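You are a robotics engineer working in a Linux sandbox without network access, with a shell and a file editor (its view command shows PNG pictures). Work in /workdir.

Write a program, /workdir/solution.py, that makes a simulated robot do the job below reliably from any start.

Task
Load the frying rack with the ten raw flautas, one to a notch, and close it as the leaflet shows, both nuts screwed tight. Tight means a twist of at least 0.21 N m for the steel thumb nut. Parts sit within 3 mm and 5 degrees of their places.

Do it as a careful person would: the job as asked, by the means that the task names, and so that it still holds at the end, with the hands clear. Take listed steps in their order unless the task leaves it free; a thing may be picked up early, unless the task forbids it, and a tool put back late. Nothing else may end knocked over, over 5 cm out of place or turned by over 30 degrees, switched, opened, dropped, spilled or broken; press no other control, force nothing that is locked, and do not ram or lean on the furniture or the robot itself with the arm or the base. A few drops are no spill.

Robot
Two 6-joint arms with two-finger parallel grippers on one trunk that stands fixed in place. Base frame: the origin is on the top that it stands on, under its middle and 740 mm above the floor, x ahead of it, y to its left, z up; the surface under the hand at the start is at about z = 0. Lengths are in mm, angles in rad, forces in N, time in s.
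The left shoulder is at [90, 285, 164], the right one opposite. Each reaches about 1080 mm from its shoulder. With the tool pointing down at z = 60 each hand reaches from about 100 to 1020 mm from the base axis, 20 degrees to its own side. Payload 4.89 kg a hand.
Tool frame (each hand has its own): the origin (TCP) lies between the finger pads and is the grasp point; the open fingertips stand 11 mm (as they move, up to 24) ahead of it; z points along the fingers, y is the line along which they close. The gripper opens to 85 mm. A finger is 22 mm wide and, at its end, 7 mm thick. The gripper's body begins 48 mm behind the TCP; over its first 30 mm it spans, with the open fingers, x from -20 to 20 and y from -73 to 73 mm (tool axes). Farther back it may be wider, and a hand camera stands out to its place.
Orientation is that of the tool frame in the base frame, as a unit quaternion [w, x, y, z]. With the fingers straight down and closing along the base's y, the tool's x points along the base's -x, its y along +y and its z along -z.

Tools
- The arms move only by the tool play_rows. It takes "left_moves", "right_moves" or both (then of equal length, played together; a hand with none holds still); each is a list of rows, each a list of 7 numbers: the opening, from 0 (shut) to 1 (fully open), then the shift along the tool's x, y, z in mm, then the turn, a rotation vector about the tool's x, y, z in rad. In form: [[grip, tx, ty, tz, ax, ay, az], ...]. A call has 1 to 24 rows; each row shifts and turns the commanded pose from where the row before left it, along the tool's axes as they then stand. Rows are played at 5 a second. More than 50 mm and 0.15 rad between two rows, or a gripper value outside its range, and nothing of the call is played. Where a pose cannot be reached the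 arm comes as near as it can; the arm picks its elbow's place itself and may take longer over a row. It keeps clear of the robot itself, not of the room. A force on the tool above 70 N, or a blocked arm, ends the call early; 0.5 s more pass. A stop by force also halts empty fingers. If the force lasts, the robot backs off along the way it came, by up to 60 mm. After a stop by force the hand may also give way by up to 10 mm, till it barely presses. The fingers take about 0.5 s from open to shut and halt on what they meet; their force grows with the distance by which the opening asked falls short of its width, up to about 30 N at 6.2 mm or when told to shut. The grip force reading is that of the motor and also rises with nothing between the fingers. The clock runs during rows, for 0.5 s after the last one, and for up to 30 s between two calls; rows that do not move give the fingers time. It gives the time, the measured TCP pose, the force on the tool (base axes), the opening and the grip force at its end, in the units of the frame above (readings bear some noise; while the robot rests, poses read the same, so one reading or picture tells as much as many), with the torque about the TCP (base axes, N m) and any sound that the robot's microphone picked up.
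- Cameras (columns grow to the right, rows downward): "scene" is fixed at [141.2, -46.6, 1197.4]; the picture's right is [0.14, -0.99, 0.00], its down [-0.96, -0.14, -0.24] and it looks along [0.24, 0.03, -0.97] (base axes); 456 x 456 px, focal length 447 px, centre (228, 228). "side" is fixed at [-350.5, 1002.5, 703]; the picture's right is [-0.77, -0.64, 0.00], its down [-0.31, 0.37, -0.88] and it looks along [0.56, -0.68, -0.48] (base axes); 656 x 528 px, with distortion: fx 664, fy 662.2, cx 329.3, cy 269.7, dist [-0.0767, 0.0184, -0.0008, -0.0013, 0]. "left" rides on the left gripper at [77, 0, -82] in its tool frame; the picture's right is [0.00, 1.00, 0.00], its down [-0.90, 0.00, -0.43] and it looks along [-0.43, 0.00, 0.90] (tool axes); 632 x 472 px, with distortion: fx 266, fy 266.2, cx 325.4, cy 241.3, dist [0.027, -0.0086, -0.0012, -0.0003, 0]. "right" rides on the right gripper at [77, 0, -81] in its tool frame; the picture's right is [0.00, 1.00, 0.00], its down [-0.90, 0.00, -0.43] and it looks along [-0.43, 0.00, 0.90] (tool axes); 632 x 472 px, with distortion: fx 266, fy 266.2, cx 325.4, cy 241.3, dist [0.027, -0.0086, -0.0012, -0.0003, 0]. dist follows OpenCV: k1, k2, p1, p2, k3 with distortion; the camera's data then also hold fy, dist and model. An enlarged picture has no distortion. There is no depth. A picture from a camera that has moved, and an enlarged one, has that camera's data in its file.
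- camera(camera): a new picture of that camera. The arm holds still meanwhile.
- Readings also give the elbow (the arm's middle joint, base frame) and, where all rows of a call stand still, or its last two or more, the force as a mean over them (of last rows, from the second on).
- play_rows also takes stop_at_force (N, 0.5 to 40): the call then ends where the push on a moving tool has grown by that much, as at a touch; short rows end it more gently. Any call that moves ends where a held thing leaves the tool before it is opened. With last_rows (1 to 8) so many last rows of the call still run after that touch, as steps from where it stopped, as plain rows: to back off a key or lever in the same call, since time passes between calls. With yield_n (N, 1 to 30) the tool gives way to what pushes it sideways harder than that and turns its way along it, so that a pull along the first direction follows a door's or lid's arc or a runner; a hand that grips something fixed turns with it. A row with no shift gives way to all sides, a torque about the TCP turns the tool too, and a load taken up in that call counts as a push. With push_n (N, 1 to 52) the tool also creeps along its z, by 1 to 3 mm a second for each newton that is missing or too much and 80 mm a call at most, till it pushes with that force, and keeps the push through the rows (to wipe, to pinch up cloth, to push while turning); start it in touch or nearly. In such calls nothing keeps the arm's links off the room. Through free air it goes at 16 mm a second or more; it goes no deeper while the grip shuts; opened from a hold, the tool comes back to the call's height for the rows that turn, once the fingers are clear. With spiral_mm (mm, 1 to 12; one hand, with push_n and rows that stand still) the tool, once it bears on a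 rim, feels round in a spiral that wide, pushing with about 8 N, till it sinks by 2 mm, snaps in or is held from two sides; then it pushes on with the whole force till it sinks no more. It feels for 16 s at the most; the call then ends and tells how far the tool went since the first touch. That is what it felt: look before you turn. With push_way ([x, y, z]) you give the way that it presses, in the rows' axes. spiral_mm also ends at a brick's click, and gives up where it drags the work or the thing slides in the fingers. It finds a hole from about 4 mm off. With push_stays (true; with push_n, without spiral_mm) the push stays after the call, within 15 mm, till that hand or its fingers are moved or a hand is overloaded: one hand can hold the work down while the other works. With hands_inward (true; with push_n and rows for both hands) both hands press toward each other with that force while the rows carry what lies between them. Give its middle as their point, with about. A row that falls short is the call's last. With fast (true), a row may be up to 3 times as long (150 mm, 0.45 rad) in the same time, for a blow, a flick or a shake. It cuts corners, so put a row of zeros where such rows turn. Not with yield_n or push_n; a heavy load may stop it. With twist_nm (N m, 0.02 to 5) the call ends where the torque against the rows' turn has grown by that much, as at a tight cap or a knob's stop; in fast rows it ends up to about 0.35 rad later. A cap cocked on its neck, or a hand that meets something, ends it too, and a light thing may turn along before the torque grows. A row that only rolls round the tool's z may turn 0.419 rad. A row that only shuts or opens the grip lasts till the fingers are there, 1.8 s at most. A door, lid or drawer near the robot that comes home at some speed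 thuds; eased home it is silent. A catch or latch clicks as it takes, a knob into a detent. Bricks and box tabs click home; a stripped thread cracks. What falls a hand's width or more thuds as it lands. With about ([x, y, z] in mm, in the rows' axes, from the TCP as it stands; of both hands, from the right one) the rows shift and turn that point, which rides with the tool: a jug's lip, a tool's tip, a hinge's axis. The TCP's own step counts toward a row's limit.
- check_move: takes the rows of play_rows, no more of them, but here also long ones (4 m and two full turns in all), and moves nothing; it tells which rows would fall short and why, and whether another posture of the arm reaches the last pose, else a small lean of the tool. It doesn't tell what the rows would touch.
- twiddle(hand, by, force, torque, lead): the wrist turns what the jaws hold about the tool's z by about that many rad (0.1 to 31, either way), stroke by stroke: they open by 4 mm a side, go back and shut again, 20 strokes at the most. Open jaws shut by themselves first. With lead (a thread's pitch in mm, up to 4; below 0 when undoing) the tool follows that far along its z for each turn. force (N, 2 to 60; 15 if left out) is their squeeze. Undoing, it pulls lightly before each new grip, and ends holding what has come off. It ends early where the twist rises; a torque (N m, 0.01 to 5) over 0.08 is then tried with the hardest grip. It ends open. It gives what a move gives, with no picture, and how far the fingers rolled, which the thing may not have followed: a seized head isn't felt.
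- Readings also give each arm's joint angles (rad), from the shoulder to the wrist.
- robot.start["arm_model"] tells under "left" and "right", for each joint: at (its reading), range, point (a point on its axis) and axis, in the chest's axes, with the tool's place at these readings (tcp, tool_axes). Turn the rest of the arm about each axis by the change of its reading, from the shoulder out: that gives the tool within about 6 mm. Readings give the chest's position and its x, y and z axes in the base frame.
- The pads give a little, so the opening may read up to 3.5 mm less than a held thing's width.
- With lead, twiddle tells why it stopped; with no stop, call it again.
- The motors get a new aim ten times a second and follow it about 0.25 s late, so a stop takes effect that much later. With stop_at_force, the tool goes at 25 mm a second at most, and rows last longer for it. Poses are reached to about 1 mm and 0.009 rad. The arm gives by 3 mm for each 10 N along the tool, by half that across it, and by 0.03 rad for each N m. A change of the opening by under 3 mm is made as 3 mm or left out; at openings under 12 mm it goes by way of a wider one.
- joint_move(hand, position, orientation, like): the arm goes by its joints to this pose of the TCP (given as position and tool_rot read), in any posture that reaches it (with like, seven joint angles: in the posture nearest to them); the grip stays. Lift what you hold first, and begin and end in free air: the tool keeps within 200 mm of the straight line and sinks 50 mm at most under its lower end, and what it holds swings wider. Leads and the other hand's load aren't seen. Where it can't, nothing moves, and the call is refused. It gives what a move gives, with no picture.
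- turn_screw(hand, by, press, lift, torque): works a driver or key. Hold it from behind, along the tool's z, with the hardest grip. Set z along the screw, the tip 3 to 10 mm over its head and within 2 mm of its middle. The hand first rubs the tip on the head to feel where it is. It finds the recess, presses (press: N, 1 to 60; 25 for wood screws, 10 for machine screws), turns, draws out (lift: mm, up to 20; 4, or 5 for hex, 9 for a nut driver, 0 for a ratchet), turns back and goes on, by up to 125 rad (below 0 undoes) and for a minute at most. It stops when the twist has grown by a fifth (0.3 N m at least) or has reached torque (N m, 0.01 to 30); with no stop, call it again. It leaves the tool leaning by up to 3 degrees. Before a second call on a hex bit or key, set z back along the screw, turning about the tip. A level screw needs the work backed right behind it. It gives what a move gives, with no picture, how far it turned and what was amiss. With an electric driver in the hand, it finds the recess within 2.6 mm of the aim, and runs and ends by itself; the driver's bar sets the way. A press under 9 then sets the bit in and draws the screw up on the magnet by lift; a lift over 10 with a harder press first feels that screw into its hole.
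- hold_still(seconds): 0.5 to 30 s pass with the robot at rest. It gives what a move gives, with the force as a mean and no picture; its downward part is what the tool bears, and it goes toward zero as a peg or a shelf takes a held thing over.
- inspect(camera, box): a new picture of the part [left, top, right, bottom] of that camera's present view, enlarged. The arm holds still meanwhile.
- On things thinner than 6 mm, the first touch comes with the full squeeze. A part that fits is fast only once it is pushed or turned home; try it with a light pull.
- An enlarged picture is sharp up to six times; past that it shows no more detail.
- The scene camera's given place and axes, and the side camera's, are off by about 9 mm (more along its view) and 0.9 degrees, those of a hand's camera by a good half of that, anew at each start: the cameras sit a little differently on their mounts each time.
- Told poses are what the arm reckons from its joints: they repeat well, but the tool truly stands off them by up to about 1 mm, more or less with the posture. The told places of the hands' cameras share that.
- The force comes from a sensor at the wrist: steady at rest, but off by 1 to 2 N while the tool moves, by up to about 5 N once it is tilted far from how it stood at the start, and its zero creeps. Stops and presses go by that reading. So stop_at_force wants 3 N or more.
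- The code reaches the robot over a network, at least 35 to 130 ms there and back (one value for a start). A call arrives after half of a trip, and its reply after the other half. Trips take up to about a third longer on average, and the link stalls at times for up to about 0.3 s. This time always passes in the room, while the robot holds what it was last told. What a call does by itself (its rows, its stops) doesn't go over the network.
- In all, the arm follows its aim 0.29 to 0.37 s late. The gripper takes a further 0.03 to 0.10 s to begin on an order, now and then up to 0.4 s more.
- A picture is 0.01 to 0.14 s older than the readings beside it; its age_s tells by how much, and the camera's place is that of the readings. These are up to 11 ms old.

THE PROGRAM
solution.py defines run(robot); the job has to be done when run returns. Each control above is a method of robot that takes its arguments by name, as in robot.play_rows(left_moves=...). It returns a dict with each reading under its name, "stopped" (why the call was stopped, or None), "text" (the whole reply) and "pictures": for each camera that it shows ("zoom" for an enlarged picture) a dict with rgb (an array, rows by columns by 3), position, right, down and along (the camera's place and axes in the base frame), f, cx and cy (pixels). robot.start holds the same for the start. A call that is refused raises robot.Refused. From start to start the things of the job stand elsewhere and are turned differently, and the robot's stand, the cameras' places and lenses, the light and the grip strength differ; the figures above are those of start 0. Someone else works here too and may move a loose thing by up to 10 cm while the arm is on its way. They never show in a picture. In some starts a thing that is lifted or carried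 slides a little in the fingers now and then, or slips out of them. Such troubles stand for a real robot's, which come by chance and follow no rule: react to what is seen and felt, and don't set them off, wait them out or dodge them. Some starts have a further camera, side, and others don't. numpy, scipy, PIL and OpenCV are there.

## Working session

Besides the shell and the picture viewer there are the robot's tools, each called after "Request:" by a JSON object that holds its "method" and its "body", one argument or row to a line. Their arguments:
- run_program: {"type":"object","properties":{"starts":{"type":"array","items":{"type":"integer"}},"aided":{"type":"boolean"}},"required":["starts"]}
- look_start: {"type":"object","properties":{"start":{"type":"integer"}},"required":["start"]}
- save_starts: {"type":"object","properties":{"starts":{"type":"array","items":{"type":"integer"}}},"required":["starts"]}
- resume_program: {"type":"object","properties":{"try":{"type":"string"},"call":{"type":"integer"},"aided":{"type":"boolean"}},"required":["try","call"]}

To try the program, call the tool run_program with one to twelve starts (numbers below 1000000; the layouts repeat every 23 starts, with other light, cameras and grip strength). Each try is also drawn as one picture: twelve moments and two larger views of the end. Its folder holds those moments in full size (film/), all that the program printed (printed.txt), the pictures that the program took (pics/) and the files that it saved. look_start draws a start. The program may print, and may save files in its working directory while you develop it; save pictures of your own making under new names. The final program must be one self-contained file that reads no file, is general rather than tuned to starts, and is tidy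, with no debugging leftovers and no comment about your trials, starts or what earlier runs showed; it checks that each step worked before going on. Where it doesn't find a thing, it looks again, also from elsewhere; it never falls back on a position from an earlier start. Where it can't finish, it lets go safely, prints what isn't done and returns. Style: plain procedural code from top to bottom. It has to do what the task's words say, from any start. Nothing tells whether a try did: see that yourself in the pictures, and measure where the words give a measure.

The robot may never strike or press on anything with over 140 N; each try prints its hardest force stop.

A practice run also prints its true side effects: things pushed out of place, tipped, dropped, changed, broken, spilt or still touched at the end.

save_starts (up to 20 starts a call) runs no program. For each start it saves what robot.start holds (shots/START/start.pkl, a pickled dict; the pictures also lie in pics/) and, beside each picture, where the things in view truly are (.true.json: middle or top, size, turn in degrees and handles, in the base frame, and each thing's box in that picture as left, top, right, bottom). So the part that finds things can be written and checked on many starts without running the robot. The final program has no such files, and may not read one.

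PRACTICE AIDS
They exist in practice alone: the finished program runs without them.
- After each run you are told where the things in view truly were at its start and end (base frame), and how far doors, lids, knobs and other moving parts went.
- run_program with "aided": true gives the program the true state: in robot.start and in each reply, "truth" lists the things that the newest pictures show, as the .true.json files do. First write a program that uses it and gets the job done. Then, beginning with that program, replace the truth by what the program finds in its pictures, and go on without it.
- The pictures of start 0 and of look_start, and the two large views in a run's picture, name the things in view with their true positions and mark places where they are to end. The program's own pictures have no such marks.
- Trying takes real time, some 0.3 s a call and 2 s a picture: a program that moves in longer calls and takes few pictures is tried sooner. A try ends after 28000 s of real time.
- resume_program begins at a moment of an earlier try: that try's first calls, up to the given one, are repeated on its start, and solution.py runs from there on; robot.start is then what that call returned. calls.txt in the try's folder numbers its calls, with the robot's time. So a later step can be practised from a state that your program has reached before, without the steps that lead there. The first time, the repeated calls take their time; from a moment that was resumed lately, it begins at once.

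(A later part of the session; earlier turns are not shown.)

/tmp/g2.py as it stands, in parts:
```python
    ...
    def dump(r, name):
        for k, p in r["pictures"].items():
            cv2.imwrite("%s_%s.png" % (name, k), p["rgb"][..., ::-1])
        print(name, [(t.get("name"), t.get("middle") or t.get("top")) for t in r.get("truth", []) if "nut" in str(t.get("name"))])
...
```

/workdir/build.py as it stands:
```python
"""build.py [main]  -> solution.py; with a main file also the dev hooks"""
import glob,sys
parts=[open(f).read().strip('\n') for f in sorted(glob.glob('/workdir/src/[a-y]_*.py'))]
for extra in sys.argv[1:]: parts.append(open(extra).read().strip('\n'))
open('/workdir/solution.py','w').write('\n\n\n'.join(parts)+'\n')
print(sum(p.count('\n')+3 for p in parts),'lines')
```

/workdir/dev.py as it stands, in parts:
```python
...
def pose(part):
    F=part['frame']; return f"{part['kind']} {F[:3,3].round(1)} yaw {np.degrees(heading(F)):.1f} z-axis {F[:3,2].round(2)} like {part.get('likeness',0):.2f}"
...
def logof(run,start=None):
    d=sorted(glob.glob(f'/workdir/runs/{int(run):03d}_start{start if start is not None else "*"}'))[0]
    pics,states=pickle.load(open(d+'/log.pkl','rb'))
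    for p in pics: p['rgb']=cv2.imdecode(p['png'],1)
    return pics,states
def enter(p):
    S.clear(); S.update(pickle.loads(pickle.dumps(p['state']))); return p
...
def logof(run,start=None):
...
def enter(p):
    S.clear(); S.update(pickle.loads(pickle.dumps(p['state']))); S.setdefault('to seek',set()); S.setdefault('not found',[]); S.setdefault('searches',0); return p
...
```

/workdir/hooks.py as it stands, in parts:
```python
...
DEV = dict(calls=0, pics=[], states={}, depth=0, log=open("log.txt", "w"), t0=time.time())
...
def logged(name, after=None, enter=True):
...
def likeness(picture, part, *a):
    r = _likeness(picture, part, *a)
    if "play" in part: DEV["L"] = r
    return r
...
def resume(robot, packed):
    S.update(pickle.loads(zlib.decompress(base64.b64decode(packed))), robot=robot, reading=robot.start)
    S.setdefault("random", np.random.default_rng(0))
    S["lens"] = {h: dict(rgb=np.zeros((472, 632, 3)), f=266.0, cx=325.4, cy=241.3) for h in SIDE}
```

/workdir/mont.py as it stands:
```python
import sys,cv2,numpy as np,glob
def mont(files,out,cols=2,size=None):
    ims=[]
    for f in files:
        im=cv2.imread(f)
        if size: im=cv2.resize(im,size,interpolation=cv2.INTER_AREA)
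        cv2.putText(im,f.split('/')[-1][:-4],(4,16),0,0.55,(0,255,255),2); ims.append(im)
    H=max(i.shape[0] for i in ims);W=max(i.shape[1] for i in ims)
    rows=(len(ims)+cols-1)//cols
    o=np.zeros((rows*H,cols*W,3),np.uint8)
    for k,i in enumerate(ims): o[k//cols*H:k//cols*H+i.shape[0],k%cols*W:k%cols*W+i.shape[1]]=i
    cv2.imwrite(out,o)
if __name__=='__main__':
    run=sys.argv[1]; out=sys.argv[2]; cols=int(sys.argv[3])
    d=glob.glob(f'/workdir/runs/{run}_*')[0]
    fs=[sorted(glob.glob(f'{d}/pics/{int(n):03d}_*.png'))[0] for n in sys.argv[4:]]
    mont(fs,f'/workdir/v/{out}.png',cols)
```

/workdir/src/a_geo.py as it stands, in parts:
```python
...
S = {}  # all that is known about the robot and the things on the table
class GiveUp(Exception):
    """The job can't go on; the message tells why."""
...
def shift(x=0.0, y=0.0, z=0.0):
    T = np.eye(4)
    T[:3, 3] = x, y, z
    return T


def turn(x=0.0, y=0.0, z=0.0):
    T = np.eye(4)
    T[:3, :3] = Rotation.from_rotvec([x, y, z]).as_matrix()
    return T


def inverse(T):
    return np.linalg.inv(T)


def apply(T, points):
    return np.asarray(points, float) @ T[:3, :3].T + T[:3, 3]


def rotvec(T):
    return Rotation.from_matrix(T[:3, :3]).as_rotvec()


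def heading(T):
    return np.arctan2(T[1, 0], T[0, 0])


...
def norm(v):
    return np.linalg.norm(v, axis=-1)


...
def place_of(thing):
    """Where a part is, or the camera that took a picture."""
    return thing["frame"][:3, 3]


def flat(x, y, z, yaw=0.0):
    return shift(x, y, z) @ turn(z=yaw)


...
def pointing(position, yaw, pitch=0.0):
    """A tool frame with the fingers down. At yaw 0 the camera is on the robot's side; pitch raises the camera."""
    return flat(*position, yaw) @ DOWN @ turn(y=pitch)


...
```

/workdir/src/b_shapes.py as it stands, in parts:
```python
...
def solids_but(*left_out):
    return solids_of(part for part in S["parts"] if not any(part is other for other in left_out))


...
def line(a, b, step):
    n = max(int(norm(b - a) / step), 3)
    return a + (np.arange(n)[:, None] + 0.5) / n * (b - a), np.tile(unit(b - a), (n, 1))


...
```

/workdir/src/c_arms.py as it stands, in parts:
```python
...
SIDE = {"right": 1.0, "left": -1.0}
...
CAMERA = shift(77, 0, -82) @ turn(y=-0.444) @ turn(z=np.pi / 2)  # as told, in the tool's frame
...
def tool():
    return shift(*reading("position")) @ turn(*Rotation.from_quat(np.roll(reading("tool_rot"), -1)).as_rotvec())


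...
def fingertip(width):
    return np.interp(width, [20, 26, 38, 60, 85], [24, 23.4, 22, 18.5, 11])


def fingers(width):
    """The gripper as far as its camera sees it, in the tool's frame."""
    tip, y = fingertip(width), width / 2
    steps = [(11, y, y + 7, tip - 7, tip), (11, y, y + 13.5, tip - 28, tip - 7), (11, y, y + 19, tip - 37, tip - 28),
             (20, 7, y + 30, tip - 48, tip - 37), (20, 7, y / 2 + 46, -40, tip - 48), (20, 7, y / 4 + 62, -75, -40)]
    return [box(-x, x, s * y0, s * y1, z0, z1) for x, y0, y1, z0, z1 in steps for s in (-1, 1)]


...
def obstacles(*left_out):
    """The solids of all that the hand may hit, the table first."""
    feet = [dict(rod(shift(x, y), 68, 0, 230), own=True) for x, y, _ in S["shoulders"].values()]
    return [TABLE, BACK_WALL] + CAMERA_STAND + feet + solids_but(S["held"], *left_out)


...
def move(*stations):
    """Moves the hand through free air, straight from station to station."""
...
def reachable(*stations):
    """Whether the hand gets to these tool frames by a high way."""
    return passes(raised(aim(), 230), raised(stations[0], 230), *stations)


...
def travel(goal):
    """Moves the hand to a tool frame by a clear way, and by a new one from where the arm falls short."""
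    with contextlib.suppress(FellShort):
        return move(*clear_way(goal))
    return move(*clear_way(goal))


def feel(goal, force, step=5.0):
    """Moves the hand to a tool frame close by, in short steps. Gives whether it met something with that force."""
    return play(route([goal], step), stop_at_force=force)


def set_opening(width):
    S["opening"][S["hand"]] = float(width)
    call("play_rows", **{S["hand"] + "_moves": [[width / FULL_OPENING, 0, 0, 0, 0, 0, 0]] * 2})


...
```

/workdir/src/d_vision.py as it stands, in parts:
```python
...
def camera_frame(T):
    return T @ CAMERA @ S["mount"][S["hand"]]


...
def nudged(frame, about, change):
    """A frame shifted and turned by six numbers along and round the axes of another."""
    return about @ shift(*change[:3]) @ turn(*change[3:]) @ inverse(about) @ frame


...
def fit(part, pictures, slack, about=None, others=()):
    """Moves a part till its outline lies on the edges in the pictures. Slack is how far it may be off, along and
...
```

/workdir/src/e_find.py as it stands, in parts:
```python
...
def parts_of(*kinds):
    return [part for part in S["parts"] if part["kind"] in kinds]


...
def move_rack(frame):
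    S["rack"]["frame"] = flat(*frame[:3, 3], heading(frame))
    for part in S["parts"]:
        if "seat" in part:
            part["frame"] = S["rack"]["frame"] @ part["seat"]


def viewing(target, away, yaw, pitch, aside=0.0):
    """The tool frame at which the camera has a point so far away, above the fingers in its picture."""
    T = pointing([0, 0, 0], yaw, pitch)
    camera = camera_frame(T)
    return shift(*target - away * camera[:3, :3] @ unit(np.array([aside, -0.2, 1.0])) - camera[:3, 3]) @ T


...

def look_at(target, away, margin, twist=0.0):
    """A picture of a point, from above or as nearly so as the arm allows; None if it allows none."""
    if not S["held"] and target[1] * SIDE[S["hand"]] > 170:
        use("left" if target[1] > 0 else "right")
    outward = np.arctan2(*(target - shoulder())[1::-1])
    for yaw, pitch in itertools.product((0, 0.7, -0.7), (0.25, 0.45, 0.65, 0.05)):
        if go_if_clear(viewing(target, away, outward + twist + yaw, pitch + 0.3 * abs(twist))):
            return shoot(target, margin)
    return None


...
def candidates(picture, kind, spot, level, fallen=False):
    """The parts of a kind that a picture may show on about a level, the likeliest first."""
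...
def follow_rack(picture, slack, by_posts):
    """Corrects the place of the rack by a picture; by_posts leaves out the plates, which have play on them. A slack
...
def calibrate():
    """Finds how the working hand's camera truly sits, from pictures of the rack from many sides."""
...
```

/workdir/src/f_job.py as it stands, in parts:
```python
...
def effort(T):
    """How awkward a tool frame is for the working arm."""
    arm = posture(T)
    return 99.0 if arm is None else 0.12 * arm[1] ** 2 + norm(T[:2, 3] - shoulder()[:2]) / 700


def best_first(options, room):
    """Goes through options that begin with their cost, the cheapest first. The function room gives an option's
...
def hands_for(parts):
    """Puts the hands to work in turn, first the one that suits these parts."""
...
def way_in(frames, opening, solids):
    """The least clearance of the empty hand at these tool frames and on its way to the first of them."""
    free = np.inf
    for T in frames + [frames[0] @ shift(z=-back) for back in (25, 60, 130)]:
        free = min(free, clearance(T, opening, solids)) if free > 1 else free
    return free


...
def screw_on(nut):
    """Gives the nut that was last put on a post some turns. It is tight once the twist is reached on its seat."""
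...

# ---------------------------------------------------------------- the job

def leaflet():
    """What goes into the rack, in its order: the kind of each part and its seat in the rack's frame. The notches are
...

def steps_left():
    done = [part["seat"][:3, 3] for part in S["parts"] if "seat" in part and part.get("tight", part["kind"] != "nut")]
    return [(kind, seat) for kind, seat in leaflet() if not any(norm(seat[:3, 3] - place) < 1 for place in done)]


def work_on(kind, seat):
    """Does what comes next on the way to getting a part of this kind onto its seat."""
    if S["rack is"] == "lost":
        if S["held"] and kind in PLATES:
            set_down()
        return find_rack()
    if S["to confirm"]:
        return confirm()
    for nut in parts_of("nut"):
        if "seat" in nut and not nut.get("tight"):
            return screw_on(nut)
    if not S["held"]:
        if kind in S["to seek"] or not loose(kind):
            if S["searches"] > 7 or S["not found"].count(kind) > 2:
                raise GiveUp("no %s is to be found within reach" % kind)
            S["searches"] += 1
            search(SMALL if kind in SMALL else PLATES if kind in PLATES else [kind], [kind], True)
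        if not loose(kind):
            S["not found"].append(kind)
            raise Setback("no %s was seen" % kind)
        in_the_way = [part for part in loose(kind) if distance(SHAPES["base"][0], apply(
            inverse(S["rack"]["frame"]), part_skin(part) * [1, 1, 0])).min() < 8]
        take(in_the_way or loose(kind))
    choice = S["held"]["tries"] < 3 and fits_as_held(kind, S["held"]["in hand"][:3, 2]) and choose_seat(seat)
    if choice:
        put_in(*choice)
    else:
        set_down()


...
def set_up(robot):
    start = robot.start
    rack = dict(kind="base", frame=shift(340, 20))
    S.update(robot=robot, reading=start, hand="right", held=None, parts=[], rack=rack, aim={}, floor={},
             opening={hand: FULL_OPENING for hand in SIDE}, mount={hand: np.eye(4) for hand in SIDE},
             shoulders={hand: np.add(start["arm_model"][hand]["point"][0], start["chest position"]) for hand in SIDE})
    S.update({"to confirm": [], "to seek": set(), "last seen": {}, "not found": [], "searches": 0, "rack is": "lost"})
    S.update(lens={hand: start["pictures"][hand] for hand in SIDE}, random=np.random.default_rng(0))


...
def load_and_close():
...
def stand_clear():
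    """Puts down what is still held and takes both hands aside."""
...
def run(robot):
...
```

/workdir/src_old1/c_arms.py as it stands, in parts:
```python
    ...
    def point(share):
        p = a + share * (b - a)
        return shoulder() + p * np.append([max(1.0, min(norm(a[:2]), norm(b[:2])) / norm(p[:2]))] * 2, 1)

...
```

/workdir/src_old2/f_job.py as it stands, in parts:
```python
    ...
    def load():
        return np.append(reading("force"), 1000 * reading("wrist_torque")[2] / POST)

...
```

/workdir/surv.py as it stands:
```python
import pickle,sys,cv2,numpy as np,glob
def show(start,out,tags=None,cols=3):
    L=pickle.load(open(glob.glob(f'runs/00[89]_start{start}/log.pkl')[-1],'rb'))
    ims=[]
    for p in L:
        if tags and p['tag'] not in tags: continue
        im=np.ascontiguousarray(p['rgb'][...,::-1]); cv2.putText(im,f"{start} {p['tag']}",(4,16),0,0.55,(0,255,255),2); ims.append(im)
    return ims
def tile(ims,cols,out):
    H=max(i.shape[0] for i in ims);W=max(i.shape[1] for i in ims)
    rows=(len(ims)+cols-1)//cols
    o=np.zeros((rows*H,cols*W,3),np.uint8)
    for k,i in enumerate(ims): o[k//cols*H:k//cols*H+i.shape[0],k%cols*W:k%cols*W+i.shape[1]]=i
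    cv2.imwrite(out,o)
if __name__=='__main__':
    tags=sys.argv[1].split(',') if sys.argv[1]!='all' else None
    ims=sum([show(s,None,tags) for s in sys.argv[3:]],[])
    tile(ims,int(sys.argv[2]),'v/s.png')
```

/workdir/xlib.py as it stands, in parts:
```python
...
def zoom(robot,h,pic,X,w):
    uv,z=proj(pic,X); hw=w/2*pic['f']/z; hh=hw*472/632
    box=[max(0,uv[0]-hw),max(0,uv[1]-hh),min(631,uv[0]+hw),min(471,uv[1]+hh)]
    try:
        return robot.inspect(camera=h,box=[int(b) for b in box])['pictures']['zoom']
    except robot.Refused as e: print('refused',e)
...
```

```bash
cd /workdir && cp -r src src_old15 && python3 - <<'EOF'
def sub(p,a,b):
    s=open(p).read(); assert s.count(a)==1,(p,a,s.count(a)); open(p,'w').write(s.replace(a,b))
sub('src/e_find.py','''def look_at(target, away, margin, twist=0.0):
    """A picture of a point, from above or as nearly so as the arm allows; None if it allows none."""
''','''def look_at(target, away, margin, twist=0.0, slant=(0, 0, 0)):
    """A picture of a point, from above or as nearly so as the arm allows; None if it allows none. The rotation vector
    slant swings the camera round the point."""
''')
sub('src/e_find.py','''        if go_if_clear(viewing(target, away, outward + twist + yaw, pitch + 0.3 * abs(twist))):
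''','''        above = viewing(target, away, outward + twist + yaw, pitch + 0.3 * abs(twist))
        if go_if_clear(nudged(above, shift(*target), [0, 0, 0, *slant])):
''')
sub('src/f_job.py','''# ---------------------------------------------------------------- the job
''','''# ---------------------------------------------------------------- the last look
FLAUTA_END = 66.0  # from its middle
MOST_SLIDE = 3.0  # how far along its notch a flauta may lie


def slide_of(flauta, pictures):
    """How far a flauta in the closed rack lies along itself. It counts as in line unless the pictures of its ends
    suit another place clearly better."""
    def worth(x):
        slid = dict(flauta, frame=flauta["frame"] @ shift(x))
        return np.mean([likeness(picture, slid, others) for picture in pictures]) - 0.1 * (x != 0)

    others = solids_but(flauta)
    start = dict(flauta, frame=flauta["frame"] @ shift(max(range(-36, 37, 3), key=worth)))
    seen = fit(start, pictures, [1.5, 1, 0.5, 0, 0, 0.01], flauta["frame"], others)
    return apply(inverse(flauta["frame"]), place_of(seen))[0]


def push_back(flauta, slide):
    """Pushes the end of a flauta that sticks out of the rack back into line, with the tips of the shut fingers."""
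    out = np.sign(slide) * flauta["frame"][:3, 0]
    end, room = place_of(flauta) + FLAUTA_END * out, shift(*(abs(slide) + 12) * out)
    for _ in hands_for([flauta]):
        options, solids = [], obstacles(flauta)
        for side, lean in itertools.product((-1, 1), (0.2, 0.35, 0.5)):
            tips = pointing(end - [0, 0, 2], np.arctan2(*side * out[1::-1]), -side * lean)
            T = tips @ shift(x=-11 * side, z=-fingertip(0))
            options.append((effort(T) + abs(lean - 0.35), T))
        set_opening(0)
        for _, T in best_first(options, lambda option: way_in([room @ option[1], option[1]], 0, solids)):
            if reachable(room @ T @ shift(z=-130), room @ T, T):
                travel(room @ T @ shift(z=-130))
                follow_rack(shoot(end, 150), 0.9, False)
                T = shift(*place_of(flauta) + FLAUTA_END * out - end) @ T
                if not feel(room @ T, 4):
                    feel(T, 3, step=1.5)
                return move(room @ T, room @ T @ shift(z=-130))


def line_up():
    """Looks at the flautas from both sides of the closed rack: a falling part may have knocked one along its notch."""
    pictures = []
    for side in (-1, 1):
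        ends = apply(S["rack"]["frame"], [0, side * FLAUTA_END, 40])
        picture = look_at(ends, 290, 125, slant=-0.35 * side * S["rack"]["frame"][:3, 0])
        if picture:
            follow_rack(picture, 1.5, False)
            pictures.append(picture)
    if not pictures:
        raise GiveUp("the ends of the flautas can't be looked at")
    slide, flauta = max(((slide_of(part, pictures), part) for part in parts_of("flauta")), key=lambda s: abs(s[0]))
    S["in line"] = abs(slide) < MOST_SLIDE
    if not S["in line"]:
        flauta["pushes"] = flauta.get("pushes", 0) + 1
        if flauta["pushes"] > 3:
            raise GiveUp("a flauta lies %.0f mm out of line" % abs(slide))
        print("Pushing back a flauta that lies %.0f mm out of line." % abs(slide))
        push_back(flauta, slide)


# ---------------------------------------------------------------- the job
''')
sub('src/f_job.py','''def steps_left():
    done = [part["seat"][:3, 3] for part in S["parts"] if "seat" in part and part.get("tight", part["kind"] != "nut")]
    return [(kind, seat) for kind, seat in leaflet() if not any(norm(seat[:3, 3] - place) < 1 for place in done)]
''','''def steps_left():
    """The steps of the leaflet that aren't done; after them one without a seat, to see that the flautas are in line."""
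    done = [part["seat"][:3, 3] for part in S["parts"] if "seat" in part and part.get("tight", part["kind"] != "nut")]
    left = [(kind, seat) for kind, seat in leaflet() if not any(norm(seat[:3, 3] - place) < 1 for place in done)]
    return left if left or S["in line"] else [("flauta", None)]
''')
sub('src/f_job.py','''            return screw_on(nut)
    if not S["held"]:
''','''            return screw_on(nut)
    if seat is None:
        return line_up()
    if not S["held"]:
''')
sub('src/f_job.py','''    S.update(lens={hand: start["pictures"][hand] for hand in SIDE}, random=np.random.default_rng(0))
''','''    S.update({"in line": False}, lens={hand: start["pictures"][hand] for hand in SIDE}, random=np.random.default_rng(0))
''')
EOF
cat > n284.py <<'EOF'
exec(open('dev.py').read())
import json,re
D='runs/068_start284/pics/'
st=pickle.load(open('shots/284/start.pkl','rb'))
def pic(n,width=85.):
    z=json.load(open(D+'%03d_zoom.json'%n)); rgb=cv2.imread(D+'%03d_zoom.png'%n)[...,::-1].copy()
    axes=Rotation.from_matrix(np.column_stack([z["right"],z["down"],z["along"]]))
    R=turn(*axes.as_rotvec())@turn(*-rotvec(CAMERA))
    T=shift(*np.array(z['position'])-R[:3,:3]@OFF[S['hand']])@R
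    hands=[dict(s,frame=T@s["frame"],half=s["half"]+1) for s in fingers(width)]
    return dict(rgb=rgb,tool=T,frame=camera_frame(T),f=z['f'],hands=hands,centre=np.array([z['cx'],z['cy']])-0.5,n=n)
OFF={}
for h in SIDE:
    S.update(hand=h,reading=st); OFF[h]=apply(inverse(tool()),st['pictures'][h]['position'])
print(OFF)
shoulders={hand: np.add(st["arm_model"][hand]["point"][0], st["chest position"]) for hand in SIDE}
S.update(hand='right',held=None,parts=[],rack=dict(kind='base',frame=shift(340,20)),floor={},mount={h:np.eye(4) for h in SIDE},shoulders=shoulders)
S.update({"to confirm": [], "to seek": set(), "last seen": {}, "not found": [], "searches": 0, "rack is": "lost"})
p=pic(6); c=candidates(p,'base',np.array([340.,20,0]),0); print([pose(q) for q in c[:1]])
move_rack(flat(*place_of(c[0])[:2],0,heading(c[0]['frame']))); S['parts'].append(S['rack'])
go_if_clear=lambda g: True
shoot=lambda *a: pic(next(it))
for hand,ns in (('left',(71,76,81,85,90,95)),('right',(11,16,20,25,30,35))):
    S['hand']=hand
    if hand=='left': ns=(67,)+ns
    it=iter(ns)
    if hand=='left' and pic(67)['tool'][1,3]<-100: next(it)
    calibrate(); print(hand,S['mount'][hand][:3,3],pose(S['rack']),S['floor'])
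for kind,seat in leaflet(): S["parts"].append(dict(kind=kind, seat=seat, frame=S['rack']["frame"] @ seat, tight=True, placings=1))
S["parts"].append(dict(kind="tray", frame=flat(363, -295, 0, 0)))
S.pop('reading')
S.update({"in line":False,"rack is":"known"},aim={},homes=[],opening=dict(right=42.0,left=28.2),setbacks=0,random=np.random.default_rng(0))
pickle.dump(dict(S),open('/tmp/s284.pkl','wb'))
print({h:{k:st['pictures'][h][k] for k in('f','cx','cy')} for h in SIDE},st['pictures']['right']['rgb'].shape)
j=json.load(open('shots/284/pics/000_scene.true.json')); print(str(j)[:900])
EOF
time python3 n284.py
```

```text
{'right': array([ 77. ,   0.7, -82. ]), 'left': array([ 76.7 ,  -0.15, -81.5 ])}
['base [318.4  38.8   7.9] yaw 149.2 z-axis [0. 0. 1.] like 0.87']
left [-0.   -1.76 14.19] base [323.6  43.5   0.6] yaw 149.1 z-axis [0. 0. 1.] like 0.00 {'left': np.float64(0.5985473381407973)}
right [-2.25  5.3   7.75] base [323.8  44.9   0.5] yaw 149.2 z-axis [0. 0. 1.] like 0.00 {'left': np.float64(0.5985473381407973), 'right': np.float64(0.5497100070828564)}
{'right': {'f': 266.0, 'cx': 325.4, 'cy': 241.3}, 'left': {'f': 266.0, 'cx': 325.4, 'cy': 241.3}} (472, 632, 3)
{'time_s': 0.0, 'things': [{'name': 'rack base', 'centre': [323.0, 44.0, 59.0], 'size': [280.0, 124.0, 117.0], 'yaw': -31.0, 'tilt': 0, 'foot_top_z': [0.0, 117.0], 'box': [186, 206, 280, 312]}, {'name': 'raw flauta', 'centre': [294.0, 437.0, 20.0], 'size': [24.0, 23.0, 132.0], 'yaw': -94.0, 'tilt': 90, 'foot_top_z': [8.0, 31.0], 'box': [79, 231, 100, 282]}, {'name': 'raw flauta', 'centre': [290.0, 390.0, 20.0], 'size': [24.0, 23.0, 132.0], 'yaw': -94.0, 'tilt': 90, 'foot_top_z': [8.0, 31.0], 'box': [96, 234, 116, 284]}, {'name': 'raw flauta', 'centre': [287.0, 343.0, 20.0], 'size': [24.0, 23.0, 132.0], 'yaw':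 -94.0, 'tilt': 90, 'foot_top_z': [8.0, 31.0], 'box': [113, 236, 133, 287]}, {'name': 'raw flauta', 'centre': [283.0, 296.0, 20.0], 'size': [24.0, 23.0, 132.0], 'yaw': -94.0, 'tilt': 90, 'foot_top_z': [8.0, 31.0], 'box': [130, 238, 149, 290]}, {'name': 'raw flauta', 'centre': [280.0,
real	0m27.118s
user	0m23.998s
sys	0m0.431s
```

```bash
cd /workdir && sed -i 's/np.arctan2(\*side \* out\[1::-1\]), -side \* lean)/np.arctan2(*side * out[1::-1]), side * lean)/' src/f_job.py && cat > /tmp/dry.py <<'EOF'
exec(open('/workdir/dev.py').read())
S.update(pickle.load(open('/tmp/s284.pkl','rb')))
for fl in [parts_of('flauta')[i] for i in (0,2,4,5,9)]:
  for slide in (15,-15):
    out = np.sign(slide) * fl["frame"][:3, 0]
    end, room = place_of(fl) + FLAUTA_END * out, shift(*(abs(slide) + 12) * out); solids=obstacles(fl); r=[]
    for side, lean in itertools.product((-1, 1), (0.2, 0.35, 0.5)):
        tips = pointing(end - [0, 0, 2], np.arctan2(*side * out[1::-1]), side * lean)
        T = tips @ shift(x=-11 * side, z=-fingertip(0))
        r.append('%.0f/%.1f'%(effort(T),way_in([room@T,T],0,solids)))
    print(place_of(fl).round(),slide,'z.out %.2f'%(T[:3,2]@out),r)
EOF
python3 /tmp/dry.py
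cat > mk284.py <<'EOF'
import sys,base64,zlib,subprocess
packed=base64.b64encode(zlib.compress(open('/tmp/s284.pkl','rb').read())).decode()
open('/tmp/resume.py','w').write(open(sys.argv[1]).read()+f'''
logged("slide_of", lambda r, f, p: "%s %.1f L%.2f" % (place_of(f).round(), r, DEV["fits"][-1]["likeness"]), False)
logged("push_back")
def main(robot):
    resume(robot, {packed!r})
    DEV["limit"] = 400
    go()
''')
subprocess.run(['python3','/workdir/build.py','hooks.py','/tmp/resume.py'],cwd='/workdir')
EOF
cat > /tmp/go284.py <<'EOF'
def go():
    try:
        load_and_close()
        print("in line")
    except GiveUp as why:
        print(why)
    stand_clear()
EOF
python3 mk284.py /tmp/go284.py
```

```text
[393.   3.  26.] 15 z.out -0.48 ['1/-1.5', '1/4.2', '1/9.8', '1/-1.5', '1/4.2', '1/9.8']
[393.   3.  26.] -15 z.out -0.48 ['2/-1.5', '2/4.2', '2/8.3', '1/-1.5', '1/4.2', '1/9.8']
[324.  45.  26.] 15 z.out -0.48 ['1/-1.5', '1/4.2', '1/9.8', '2/-6.5', '2/4.2', '2/9.8']
[324.  45.  26.] -15 z.out -0.48 ['99/-99.0', '99/-99.0', '99/-99.0', '1/-6.5', '1/4.2', '1/9.8']
[254.  86.  26.] 15 z.out -0.48 ['1/-1.5', '1/4.2', '1/9.8', '99/-99.0', '99/-99.0', '99/-99.0']
[254.  86.  26.] -15 z.out -0.48 ['99/-99.0', '99/-99.0', '99/-99.0', '1/-1.5', '1/4.2', '1/9.8']
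[393.   3.  64.] 15 z.out -0.48 ['1/15.5', '1/15.6', '1/15.7', '1/11.0', '1/15.6', '1/15.7']
[393.   3.  64.] -15 z.out -0.48 ['2/15.5', '2/15.6', '2/15.7', '1/11.0', '1/15.6', '1/15.7']
[254.  86.  64.] 15 z.out -0.48 ['1/15.5', '1/15.6', '1/15.7', '99/-99.0', '99/-99.0', '99/-99.0']
[254.  86.  64.] -15 z.out -0.48 ['99/-99.0', '99/-99.0', '99/-99.0', '1/11.0', '1/15.6', '1/15.7']
2049 lines
```

```bash
cd /workdir && sed -i 's/itertools.product((-1, 1), (0.2, 0.35, 0.5))/itertools.product((-1, 1), (0.35, 0.5, 0.65))/; s/effort(T) + abs(lean - 0.35), T/effort(T) + lean, T/' src/f_job.py && python3 mk284.py /tmp/go284.py && python3 -c "import ast;ast.parse(open('solution.py').read())"
```

```text
2049 lines
```

Request:
{"method": "resume_program", "body": {
  "try": "068_start284",
  "call": 959
}}

```text
start 284: the program ran to its end; ended at 1830 s after 0 calls; force stops 0; side effects: none; picture: runs/070_start284/film.png
truly, at the start (base frame, mm): rack base middle [323.0, 44.0, 59.0], turned -31.0 degrees; raw flauta middle [294.0, 437.0, 20.0], turned -94.0 degrees; raw flauta middle [290.0, 390.0, 20.0], turned -94.0 degrees; raw flauta middle [287.0, 343.0, 20.0], turned -94.0 degrees; raw flauta middle [283.0, 296.0, 20.0], turned -94.0 degrees; raw flauta middle [280.0, 249.0, 20.0], turned -94.0 degrees; dark spacer middle [294.0, -132.0, 15.0], turned -105.0 degrees; dark spacer middle [244.0, -113.0, 10.0], turned -7.0 degrees; raw flauta middle [443.0, 426.0, 20.0], turned -94.0 degrees; raw flauta middle [440.0, 379.0, 20.0], turned -94.0 degrees; raw flauta middle [437.0, 332.0, 20.0], turned -94.0 degrees; raw flauta middle [433.0, 285.0, 20.0], turned -94.0 degrees; raw flauta middle [430.0, 238.0, 20.0], turned -94.0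 degrees; dark spacer middle [157.0, -271.0, 15.0], turned 20.0 degrees; dark spacer middle [166.0, -369.0, 15.0], turned 178.0 degrees; notched tier middle [315.0, -295.0, 31.0], turned -90.0 degrees
truly, at the end (base frame, mm): rack base middle [323.0, 43.0, 59.0], turned -31.0 degrees; raw flauta middle [358.0, 23.0, 26.0], turned 149.0 degrees; raw flauta middle [401.0, 14.0, 26.0], turned 149.0 degrees; raw flauta middle [323.0, 43.0, 26.0], turned 150.0 degrees; raw flauta middle [288.0, 63.0, 26.0], turned 150.0 degrees; raw flauta middle [252.0, 85.0, 26.0], turned 149.0 degrees; dark spacer middle [218.0, 105.0, 29.0], turned -142.0 degrees; dark spacer middle [428.0, -20.0, 67.0], turned -128.0 degrees; raw flauta middle [324.0, 43.0, 64.0], turned 150.0 degrees; raw flauta middle [359.0, 22.0, 64.0], turned 150.0 degrees; raw flauta middle [393.0, 2.0, 64.0], turned 149.0 degrees; raw flauta middle [289.0, 65.0, 64.0], turned 150.0 degrees; raw flauta middle [253.0, 85.0, 64.0], turned 149.0 degrees; dark spacer middle [428.0, -20.0, 29.0], turned 6.0 degrees; dark spacer middle [218.0, 105.0, 67.0], turned -128.0 degrees; notched tier middle [323.0, 42.0, 54.0], turned -31.0 degrees
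, line 2022, in run
    main(robot) if "main" in globals() else _run(robot)
    ~~~~^^^^^^^
  File "solution.py", line 2047, in main
    go()
    ~~^^
  File "solution.py", line 2036, in go
    load_and_close()
    ~~~~~~~~~~~~~~^^
  File "solution.py", line 1905, in load_and_close
    work_on(*steps_left()[0])
    ~~~~~~~^^^^^^^^^^^^^^^^^^
  File "solution.py", line 1991, in work_on
    DEV["states"][DEV["calls"]] = snapshot(); say("==== FILL", kind, seat[:3, 3])
                                                                     ~~~~^^^^^^^
TypeError: 'NoneType' object is not subscriptable
```

```bash
cd /workdir && sed -i 's/say("==== FILL", kind, seat\[:3, 3\])/say("==== FILL", kind, brief(seat))/' hooks.py && python3 mk284.py /tmp/go284.py
```

```text
2049 lines
```

Request:
{"method": "resume_program", "body": {
  "try": "068_start284",
  "call": 959
}}

```text
start 284: the program ran to its end; ended at 1892 s after 29 calls; force stops 0; side effects: none; picture: runs/071_start284/film.png
truly, at the start (base frame, mm): rack base middle [323.0, 44.0, 59.0], turned -31.0 degrees; raw flauta middle [294.0, 437.0, 20.0], turned -94.0 degrees; raw flauta middle [290.0, 390.0, 20.0], turned -94.0 degrees; raw flauta middle [287.0, 343.0, 20.0], turned -94.0 degrees; raw flauta middle [283.0, 296.0, 20.0], turned -94.0 degrees; raw flauta middle [280.0, 249.0, 20.0], turned -94.0 degrees; dark spacer middle [294.0, -132.0, 15.0], turned -105.0 degrees; dark spacer middle [244.0, -113.0, 10.0], turned -7.0 degrees; raw flauta middle [443.0, 426.0, 20.0], turned -94.0 degrees; raw flauta middle [440.0, 379.0, 20.0], turned -94.0 degrees; raw flauta middle [437.0, 332.0, 20.0], turned -94.0 degrees; raw flauta middle [433.0, 285.0, 20.0], turned -94.0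 degrees; raw flauta middle [430.0, 238.0, 20.0], turned -94.0 degrees; dark spacer middle [157.0, -271.0, 15.0], turned 20.0 degrees; dark spacer middle [166.0, -369.0, 15.0], turned 178.0 degrees; notched tier middle [315.0, -295.0, 31.0], turned -90.0 degrees
truly, at the end (base frame, mm): rack base middle [323.0, 43.0, 59.0], turned -31.0 degrees; raw flauta middle [358.0, 23.0, 26.0], turned 149.0 degrees; raw flauta middle [394.0, 0.0, 26.0], turned 149.0 degrees; raw flauta middle [323.0, 43.0, 26.0], turned 150.0 degrees; raw flauta middle [288.0, 63.0, 26.0], turned 150.0 degrees; raw flauta middle [252.0, 85.0, 26.0], turned 149.0 degrees; dark spacer middle [218.0, 105.0, 29.0], turned -142.0 degrees; dark spacer middle [428.0, -20.0, 67.0], turned -128.0 degrees; raw flauta middle [324.0, 43.0, 64.0], turned 150.0 degrees; raw flauta middle [359.0, 22.0, 64.0], turned 150.0 degrees; raw flauta middle [393.0, 2.0, 64.0], turned 149.0 degrees; raw flauta middle [289.0, 65.0, 64.0], turned 150.0 degrees; raw flauta middle [253.0, 85.0, 64.0], turned 149.0 degrees; dark spacer middle [428.0, -20.0, 29.0], turned 6.0 degrees; dark spacer middle [218.0, 105.0, 67.0], turned -128.0 degrees; notched tier middle [323.0, 42.0, 54.0], turned -31.0 degrees
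Pushing back a flauta that lies 15 mm out of line.
in line
```

```bash
cd /workdir; d=$(ls -d runs/*_start284 | tail -1); echo $d; cut -c1-200 $d/log.txt | grep -v END; python3 -c "
from mont import mont
import glob
f=sorted(glob.glob('$d/pics/*zoom.png'))
mont(f[:6],'v/m284.png',3)"
```

```text
runs/071_start284
[0 t=1830 w=0]  ==== FILL flauta None
[3 t=1834 w=3]    travel -> T[395.1 168.5 229.3] yaw1.05 lean[-0.34  0.2 ]
[4 t=1834 w=4]  look_at -> pic0 [357.55 101.57  40.55]
[4 t=1834 w=6]  follow_rack -> pic0 base[322.9  43.    0.2] yaw149. L0.77
[7 t=1838 w=9]    travel -> T[274.7 -32.1 242.6] yaw1.06 lean[ 0.08 -0.06]
[8 t=1838 w=10]  look_at -> pic1 [289.11 -13.68  40.21]
[8 t=1838 w=13]  follow_rack -> pic1 base[322.8  42.9   0.1] yaw149. L0.80
[8 t=1838 w=14]  slide_of -> [393.   2.  26.] -14.7 L0.00
[8 t=1838 w=15]  slide_of -> [358.  22.  26.] -1.3 L0.00
[8 t=1838 w=15]  slide_of -> [323.  43.  26.] -1.0 L0.00
[8 t=1838 w=16]  slide_of -> [288.  64.  26.] 1.1 L0.00
[8 t=1838 w=17]  slide_of -> [253.  84.  26.] -0.1 L0.00
[8 t=1838 w=18]  slide_of -> [393.   2.  64.] -0.1 L0.58
[8 t=1838 w=19]  slide_of -> [358.  22.  64.] -0.5 L0.54
[8 t=1838 w=19]  slide_of -> [323.  43.  64.] -0.6 L0.45
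[8 t=1838 w=20]  slide_of -> [288.  64.  64.] -1.3 L0.52
[8 t=1838 w=21]  slide_of -> [253.  84.  64.] -0.5 L0.58
[8 t=1838 w=21]  push_back flauta[392.6   1.8  25.6] yaw-120.6 z[0. 0. 1.] L0.00 -14.73
[10 t=1851 w=30]    travel -> T[ 430. -480.  330.] yaw0.00 lean[ 0. -0.]
[11 t=1852 w=31]    set_opening -> 0 None at [431.5 479.7 328.7] F[0.  0.1 0. ] M[-0.03 -0.01  0.  ] w0.0 g33.5
[14 t=1855 w=35]    travel -> T[482.2 153.5 153.5] yaw1.04 lean[-0.43  0.25]
[15 t=1855 w=40]    follow_rack -> pic2 base[322.9  42.5  -0.4] yaw149. L0.74
[17 t=1864 w=48]    feel -> False at [449.7  99.1  37.4] F[-0.1  0.2  1.2] M[ 0.04 -0.05  0.03] w0.0 g32.7 err[-0.7   0.05 -1.5 ]
[18 t=1869 w=59]    feel -> False at [436.4  76.   37.8] F[0.1 0.4 0.7] M[-0.01 -0.02  0.03] w0.0 g32.7 err[-0.42 -0.04 -1.1 ]
[19 t=1870 w=62]  ==== FILL flauta None
[22 t=1875 w=66]    travel -> T[429.9 119.8 238.5] yaw-0.87 lean[-0.11  0.35]
[23 t=1875 w=67]  look_at -> pic3 [356.71  99.15  39.61]
[23 t=1875 w=69]  follow_rack -> pic3 base[322.9  42.4   0.4] yaw149. L0.75
[26 t=1879 w=73]    travel -> T[ 278.9 -122.3  223.7] yaw-1.05 lean[ 0.52 -0.05]
[27 t=1879 w=74]  look_at -> pic4 [289.23 -14.32  40.44]
[27 t=1879 w=76]  follow_rack -> pic4 base[323.1  42.1  -0.4] yaw149. L0.76
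[27 t=1879 w=77]  slide_of -> [393.   1.  25.] -0.3 L0.35
[27 t=1879 w=78]  slide_of -> [358.  21.  25.] -1.3 L0.46
[27 t=1879 w=78]  slide_of -> [323.  42.  25.] -0.3 L0.39
[27 t=1879 w=79]  slide_of -> [288.  63.  25.] 0.6 L0.50
[27 t=1879 w=80]  slide_of -> [253.  83.  25.] 0.3 L0.37
[27 t=1879 w=81]  slide_of -> [393.   1.  63.] 0.1 L0.54
[27 t=1879 w=82]  slide_of -> [358.  21.  63.] -0.8 L0.48
[27 t=1879 w=82]  slide_of -> [323.  42.  63.] -0.9 L0.42
[27 t=1879 w=83]  slide_of -> [288.  63.  63.] -1.2 L0.47
[27 t=1879 w=84]  slide_of -> [253.  83.  63.] -0.5 L0.50
[27 t=1879 w=84]  back_off
[29 t=1892 w=95]  travel -> T[430. 480. 330.] yaw0.00 lean[ 0. -0.]
```

View /workdir/v/m284.png

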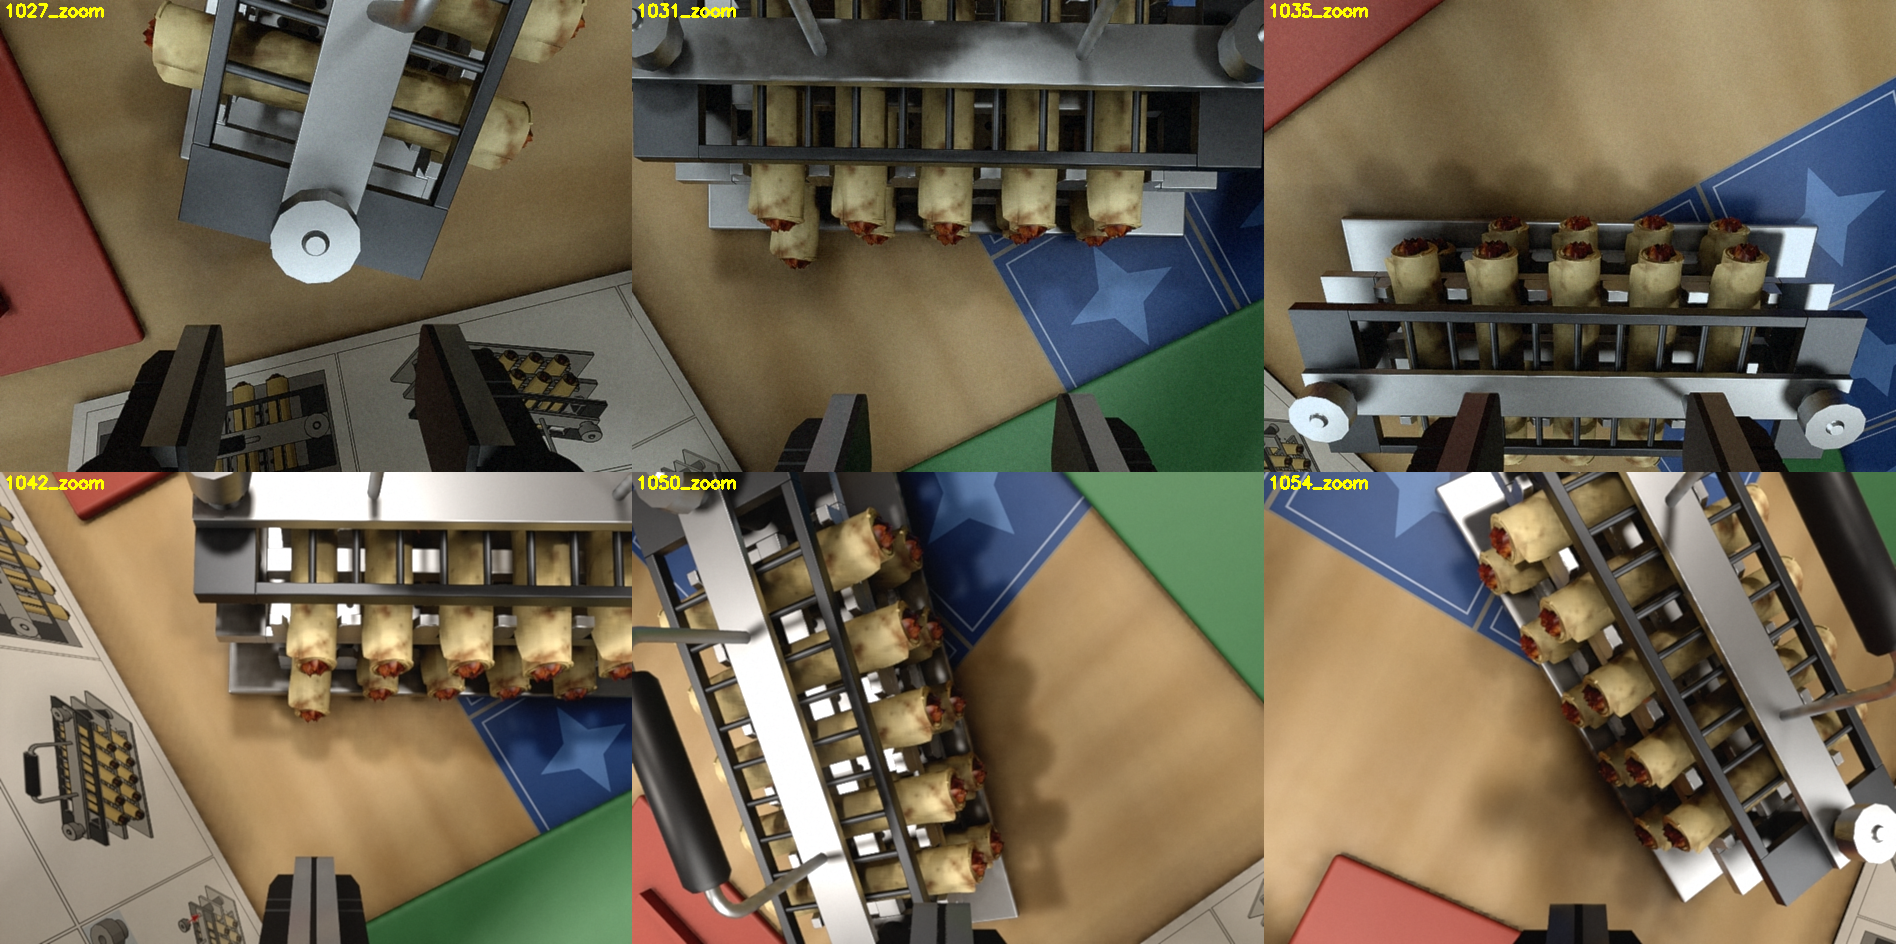

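```bash
cd /workdir && cat > curves.py <<'EOF'
exec(open('dev.py').read())
pics,_=logof(int(sys.argv[1]),284)
xs=np.arange(-36,37,3)
for pair in eval(sys.argv[2]):
    enter(pics[pair[1]]); P=[pics[i] for i in pair]
    print('pictures',pair,'eyes in rack',[apply(inverse(S['rack']['frame']),place_of(p)).round() for p in P])
    print(' '*14,' '.join('%3d'%x for x in xs))
    for f in parts_of('flauta'):
        o=solids_but(f); L=np.array([[likeness(p,dict(f,frame=f['frame']@shift(x)),o) for x in xs] for p in P])
        for l in L: print('%6.0f %5.0f  '%(f['seat'][0,3],f['seat'][2,3]),' '.join('%3d'%(100*v) for v in l))
        m=L.mean(0); print('      margin of 0 over |x|>3: %.2f'%(m[12]-m[abs(xs)>3].max()))
EOF
python3 curves.py 71 "[(0,1),(3,4)]"
```

```text
pictures (0, 1) eyes in rack [array([  -2., -112.,  328.]), array([  0., 166., 312.])]
               -36 -33 -30 -27 -24 -21 -18 -15 -12  -9  -6  -3   0   3   6   9  12  15  18  21  24  27  30  33  36
   -81    26     4   4   4   4  11  28  33  43  38  26  15  15   0   0   0   0   0   0   0   0   0   0   0   0   0
   -81    26     0   0   0   0   0   0   0   0   0   0   0   0   0   0   0   1   1   1   1   1   1   1   1   1   1
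      margin of 0 over |x|>3: -0.22
   -40    26     5   5   5   6   6   5   5   6  10  27  41  45   0   0   0   0   0   0   0   0   0   0   0   0   0
   -40    26     0   0   0   0   0   0   0   0   0   0   0  42  51  18  22  20   6   3   4   4   4   4   4   4   3
      margin of 0 over |x|>3: 0.05
     0    26     2   2   2   2   2   3   2   3   4  11  25  38   0   0   0   0   0   0   0   0   0   0   0   0   0
     0    26     0   0   0   0   0   0   0   0   0   0   0  21  42  38  20  18   8   3   4   4   4   3   3   3   3
      margin of 0 over |x|>3: 0.09
    40    26     0   1   0   1   1   1   1   4  10  28  36  40   0   0   0   0   0   0   0   0   0   0   0   0   0
    40    26     0   0   0   0   0   0   0   0   0   0   0  20  48  52  14  22  10   5   9   6   3   3   4   3   3
      margin of 0 over |x|>3: 0.06
    81    26     0   0   0   1   1   1   1   4   6  17  26  35   0   0   0   0   0   0   0   0   0   0   0   0   0
    81    26     0   0   0   0   0   0   0   0   0   0   0  24  48  38  16  16   9   6   5   3   4   4   2   2   4
      margin of 0 over |x|>3: 0.11
   -81    64     6   6   7  16  29  37  50  36  29  34  55  63  57  52  30  17  12   9  16  25  38  51  65  64  35
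   -81    64    45  38  31  29  26  20  24  27  22  35  32  34  63  42  28  37  41  26  28  13   5   5   5   4   5
      margin of 0 over |x|>3: 0.17
   -40    64     5   6   6   6   6   6   7  18  30  41  48  48  48  42  24  13   9  13  18  24  28  36  47  49  17
   -40    64    47  28  26  25  25  11  21  28  20  30  22  34  48  35  37  27  33  37  25  26  17  11   9   7  13
      margin of 0 over |x|>3: 0.13
     0    64     8   7   8   8   8   8   9  18  29  41  55  68  60  48  26  18  11  13  20   0   0   0   0   0   0
     0    64    41  22  23  28  32  21  21  24  21  25  18  35  43  32  35  32  30  40  24  28  18  17  13  12  16
      margin of 0 over |x|>3: 0.15
    40    64     4   5   6   6   6  14  19  30  42  54  62  77  61  39  16   9   9  12  20  22  38  52  65  58  22
    40    64    59  30  26  31  30  20  21  28  28  32  22  39  48  28  33  35  38  40  26  43  28  23  12  19  20
      margin of 0 over |x|>3: 0.12
    81    64     4   6   6  11  25  25  11   7  27  52  61  69  56  52  27  11   8   9  18  29  41  54  67  75  43
    81    64    61  32  18  24  36  21  20  21  19  31  13  31  65  36  31  38  37  46  45  35  16   7   7  10  10
      margin of 0 over |x|>3: 0.18
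pictures (3, 4) eyes in rack [array([  -1., -163.,  311.]), array([  0., 167., 311.])]
               -36 -33 -30 -27 -24 -21 -18 -15 -12  -9  -6  -3   0   3   6   9  12  15  18  21  24  27  30  33  36
   -81    26     3   4   3   3   4   4   3   4  11  27  20  40  30  25   0   0   0   0   0   0   0   0   0   0   0
   -81    26     0   0   0   0   0   0   0   0   0   0   0  18  26  33  24  21  10   3   3   3   3   3   3   3   3
      margin of 0 over |x|>3: 0.15
   -40    26     5   6   6   6   6   6   7  16  20  24  34  49  43  41   0   0   0   0   0   0   0   0   0   0   0
   -40    26     0   0   0   0   0   0   0   0   0   0   0  38  40  39  18  10  16  11   5   4   4   4   4   4   4
      margin of 0 over |x|>3: 0.25
     0    26     3   3   4   4   4   4   4   6  13  22  33  39  39  44   0   0   0   0   0   0   0   0   0   0   0
     0    26     0   0   0   0   0   0   0   0   0   0   0  28  46  40  17  17   9   3   3   3   3   3   3   3   3
      margin of 0 over |x|>3: 0.26
    40    26     1   1   2   1   4   7  11  14  24  19  34  37  40  37   0   0   0   0   0   0   0   0   0   0   0
    40    26     0   0   0   0   0   0   0   0   0   0   0  19  46  53  19  34  16  12  11   9   5   5   4   4   4
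      margin of 0 over |x|>3: 0.26
    81    26     1   1   1   1   2   5   9  13  16  23  29  34  36  36   0   0   0   0   0   0   0   0   0   0   0
    81    26     0   0   0   0   0   0   0   0   0   0   0  27  49  44  24  28  12   4   4   7   6   4   5   5   4
      margin of 0 over |x|>3: 0.28
   -81    64    18   7  10  18  19  27  27  38  38  33  31  42  55  32  37  26  14  11  10  11  21  15  15  19  37
   -81    64    42  38  17  23  29  15  13  20  21  25  28  28  57  42  35  39  40  42  39  33  20  17   5   7  20
      margin of 0 over |x|>3: 0.20
   -40    64    23  11  14  16  21  32  34  47  42  42  36  43  39  22  32  27  30  21  13  15  26  20  18  22  36
   -40    64    34  30  14  23  31  18  13  33  27  28  22  34  43  35  32  32  24  30  32  36  31  30  11  10  19
      margin of 0 over |x|>3: 0.02
     0    64    25  14   7  12  26  41  46  51  49  51  53  50  34  24  33  30  27  19  13  15  24  17  26  37  43
     0    64    38  29  19  28  30  23  18  31  30  28  17  27  45  39  34  36  36  33  28  29  24  17  11  11  17
      margin of 0 over |x|>3: -0.02
    40    64    18  18  26  25  36  36  40  44  48  41  42  43  33  22  32  24  24  19  16  17  22  20  29  33  44
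    40    64    48  40  14  10  35  20   9  24  27  28  12  35  48  29  36  37  34  41  29  40  27  25  15  19  21
      margin of 0 over |x|>3: 0.03
    81    64    27  26  19  29  37  47  54  42  49  49  48  48  52  32  35  26  21  18  16  14  26  23  29  29  53
    81    64    65  37  14  15  36  19   7   8  15  31  25  30  51  38  36  41  41  49  43  33  21   8   6   9  10
      margin of 0 over |x|>3: 0.06
```

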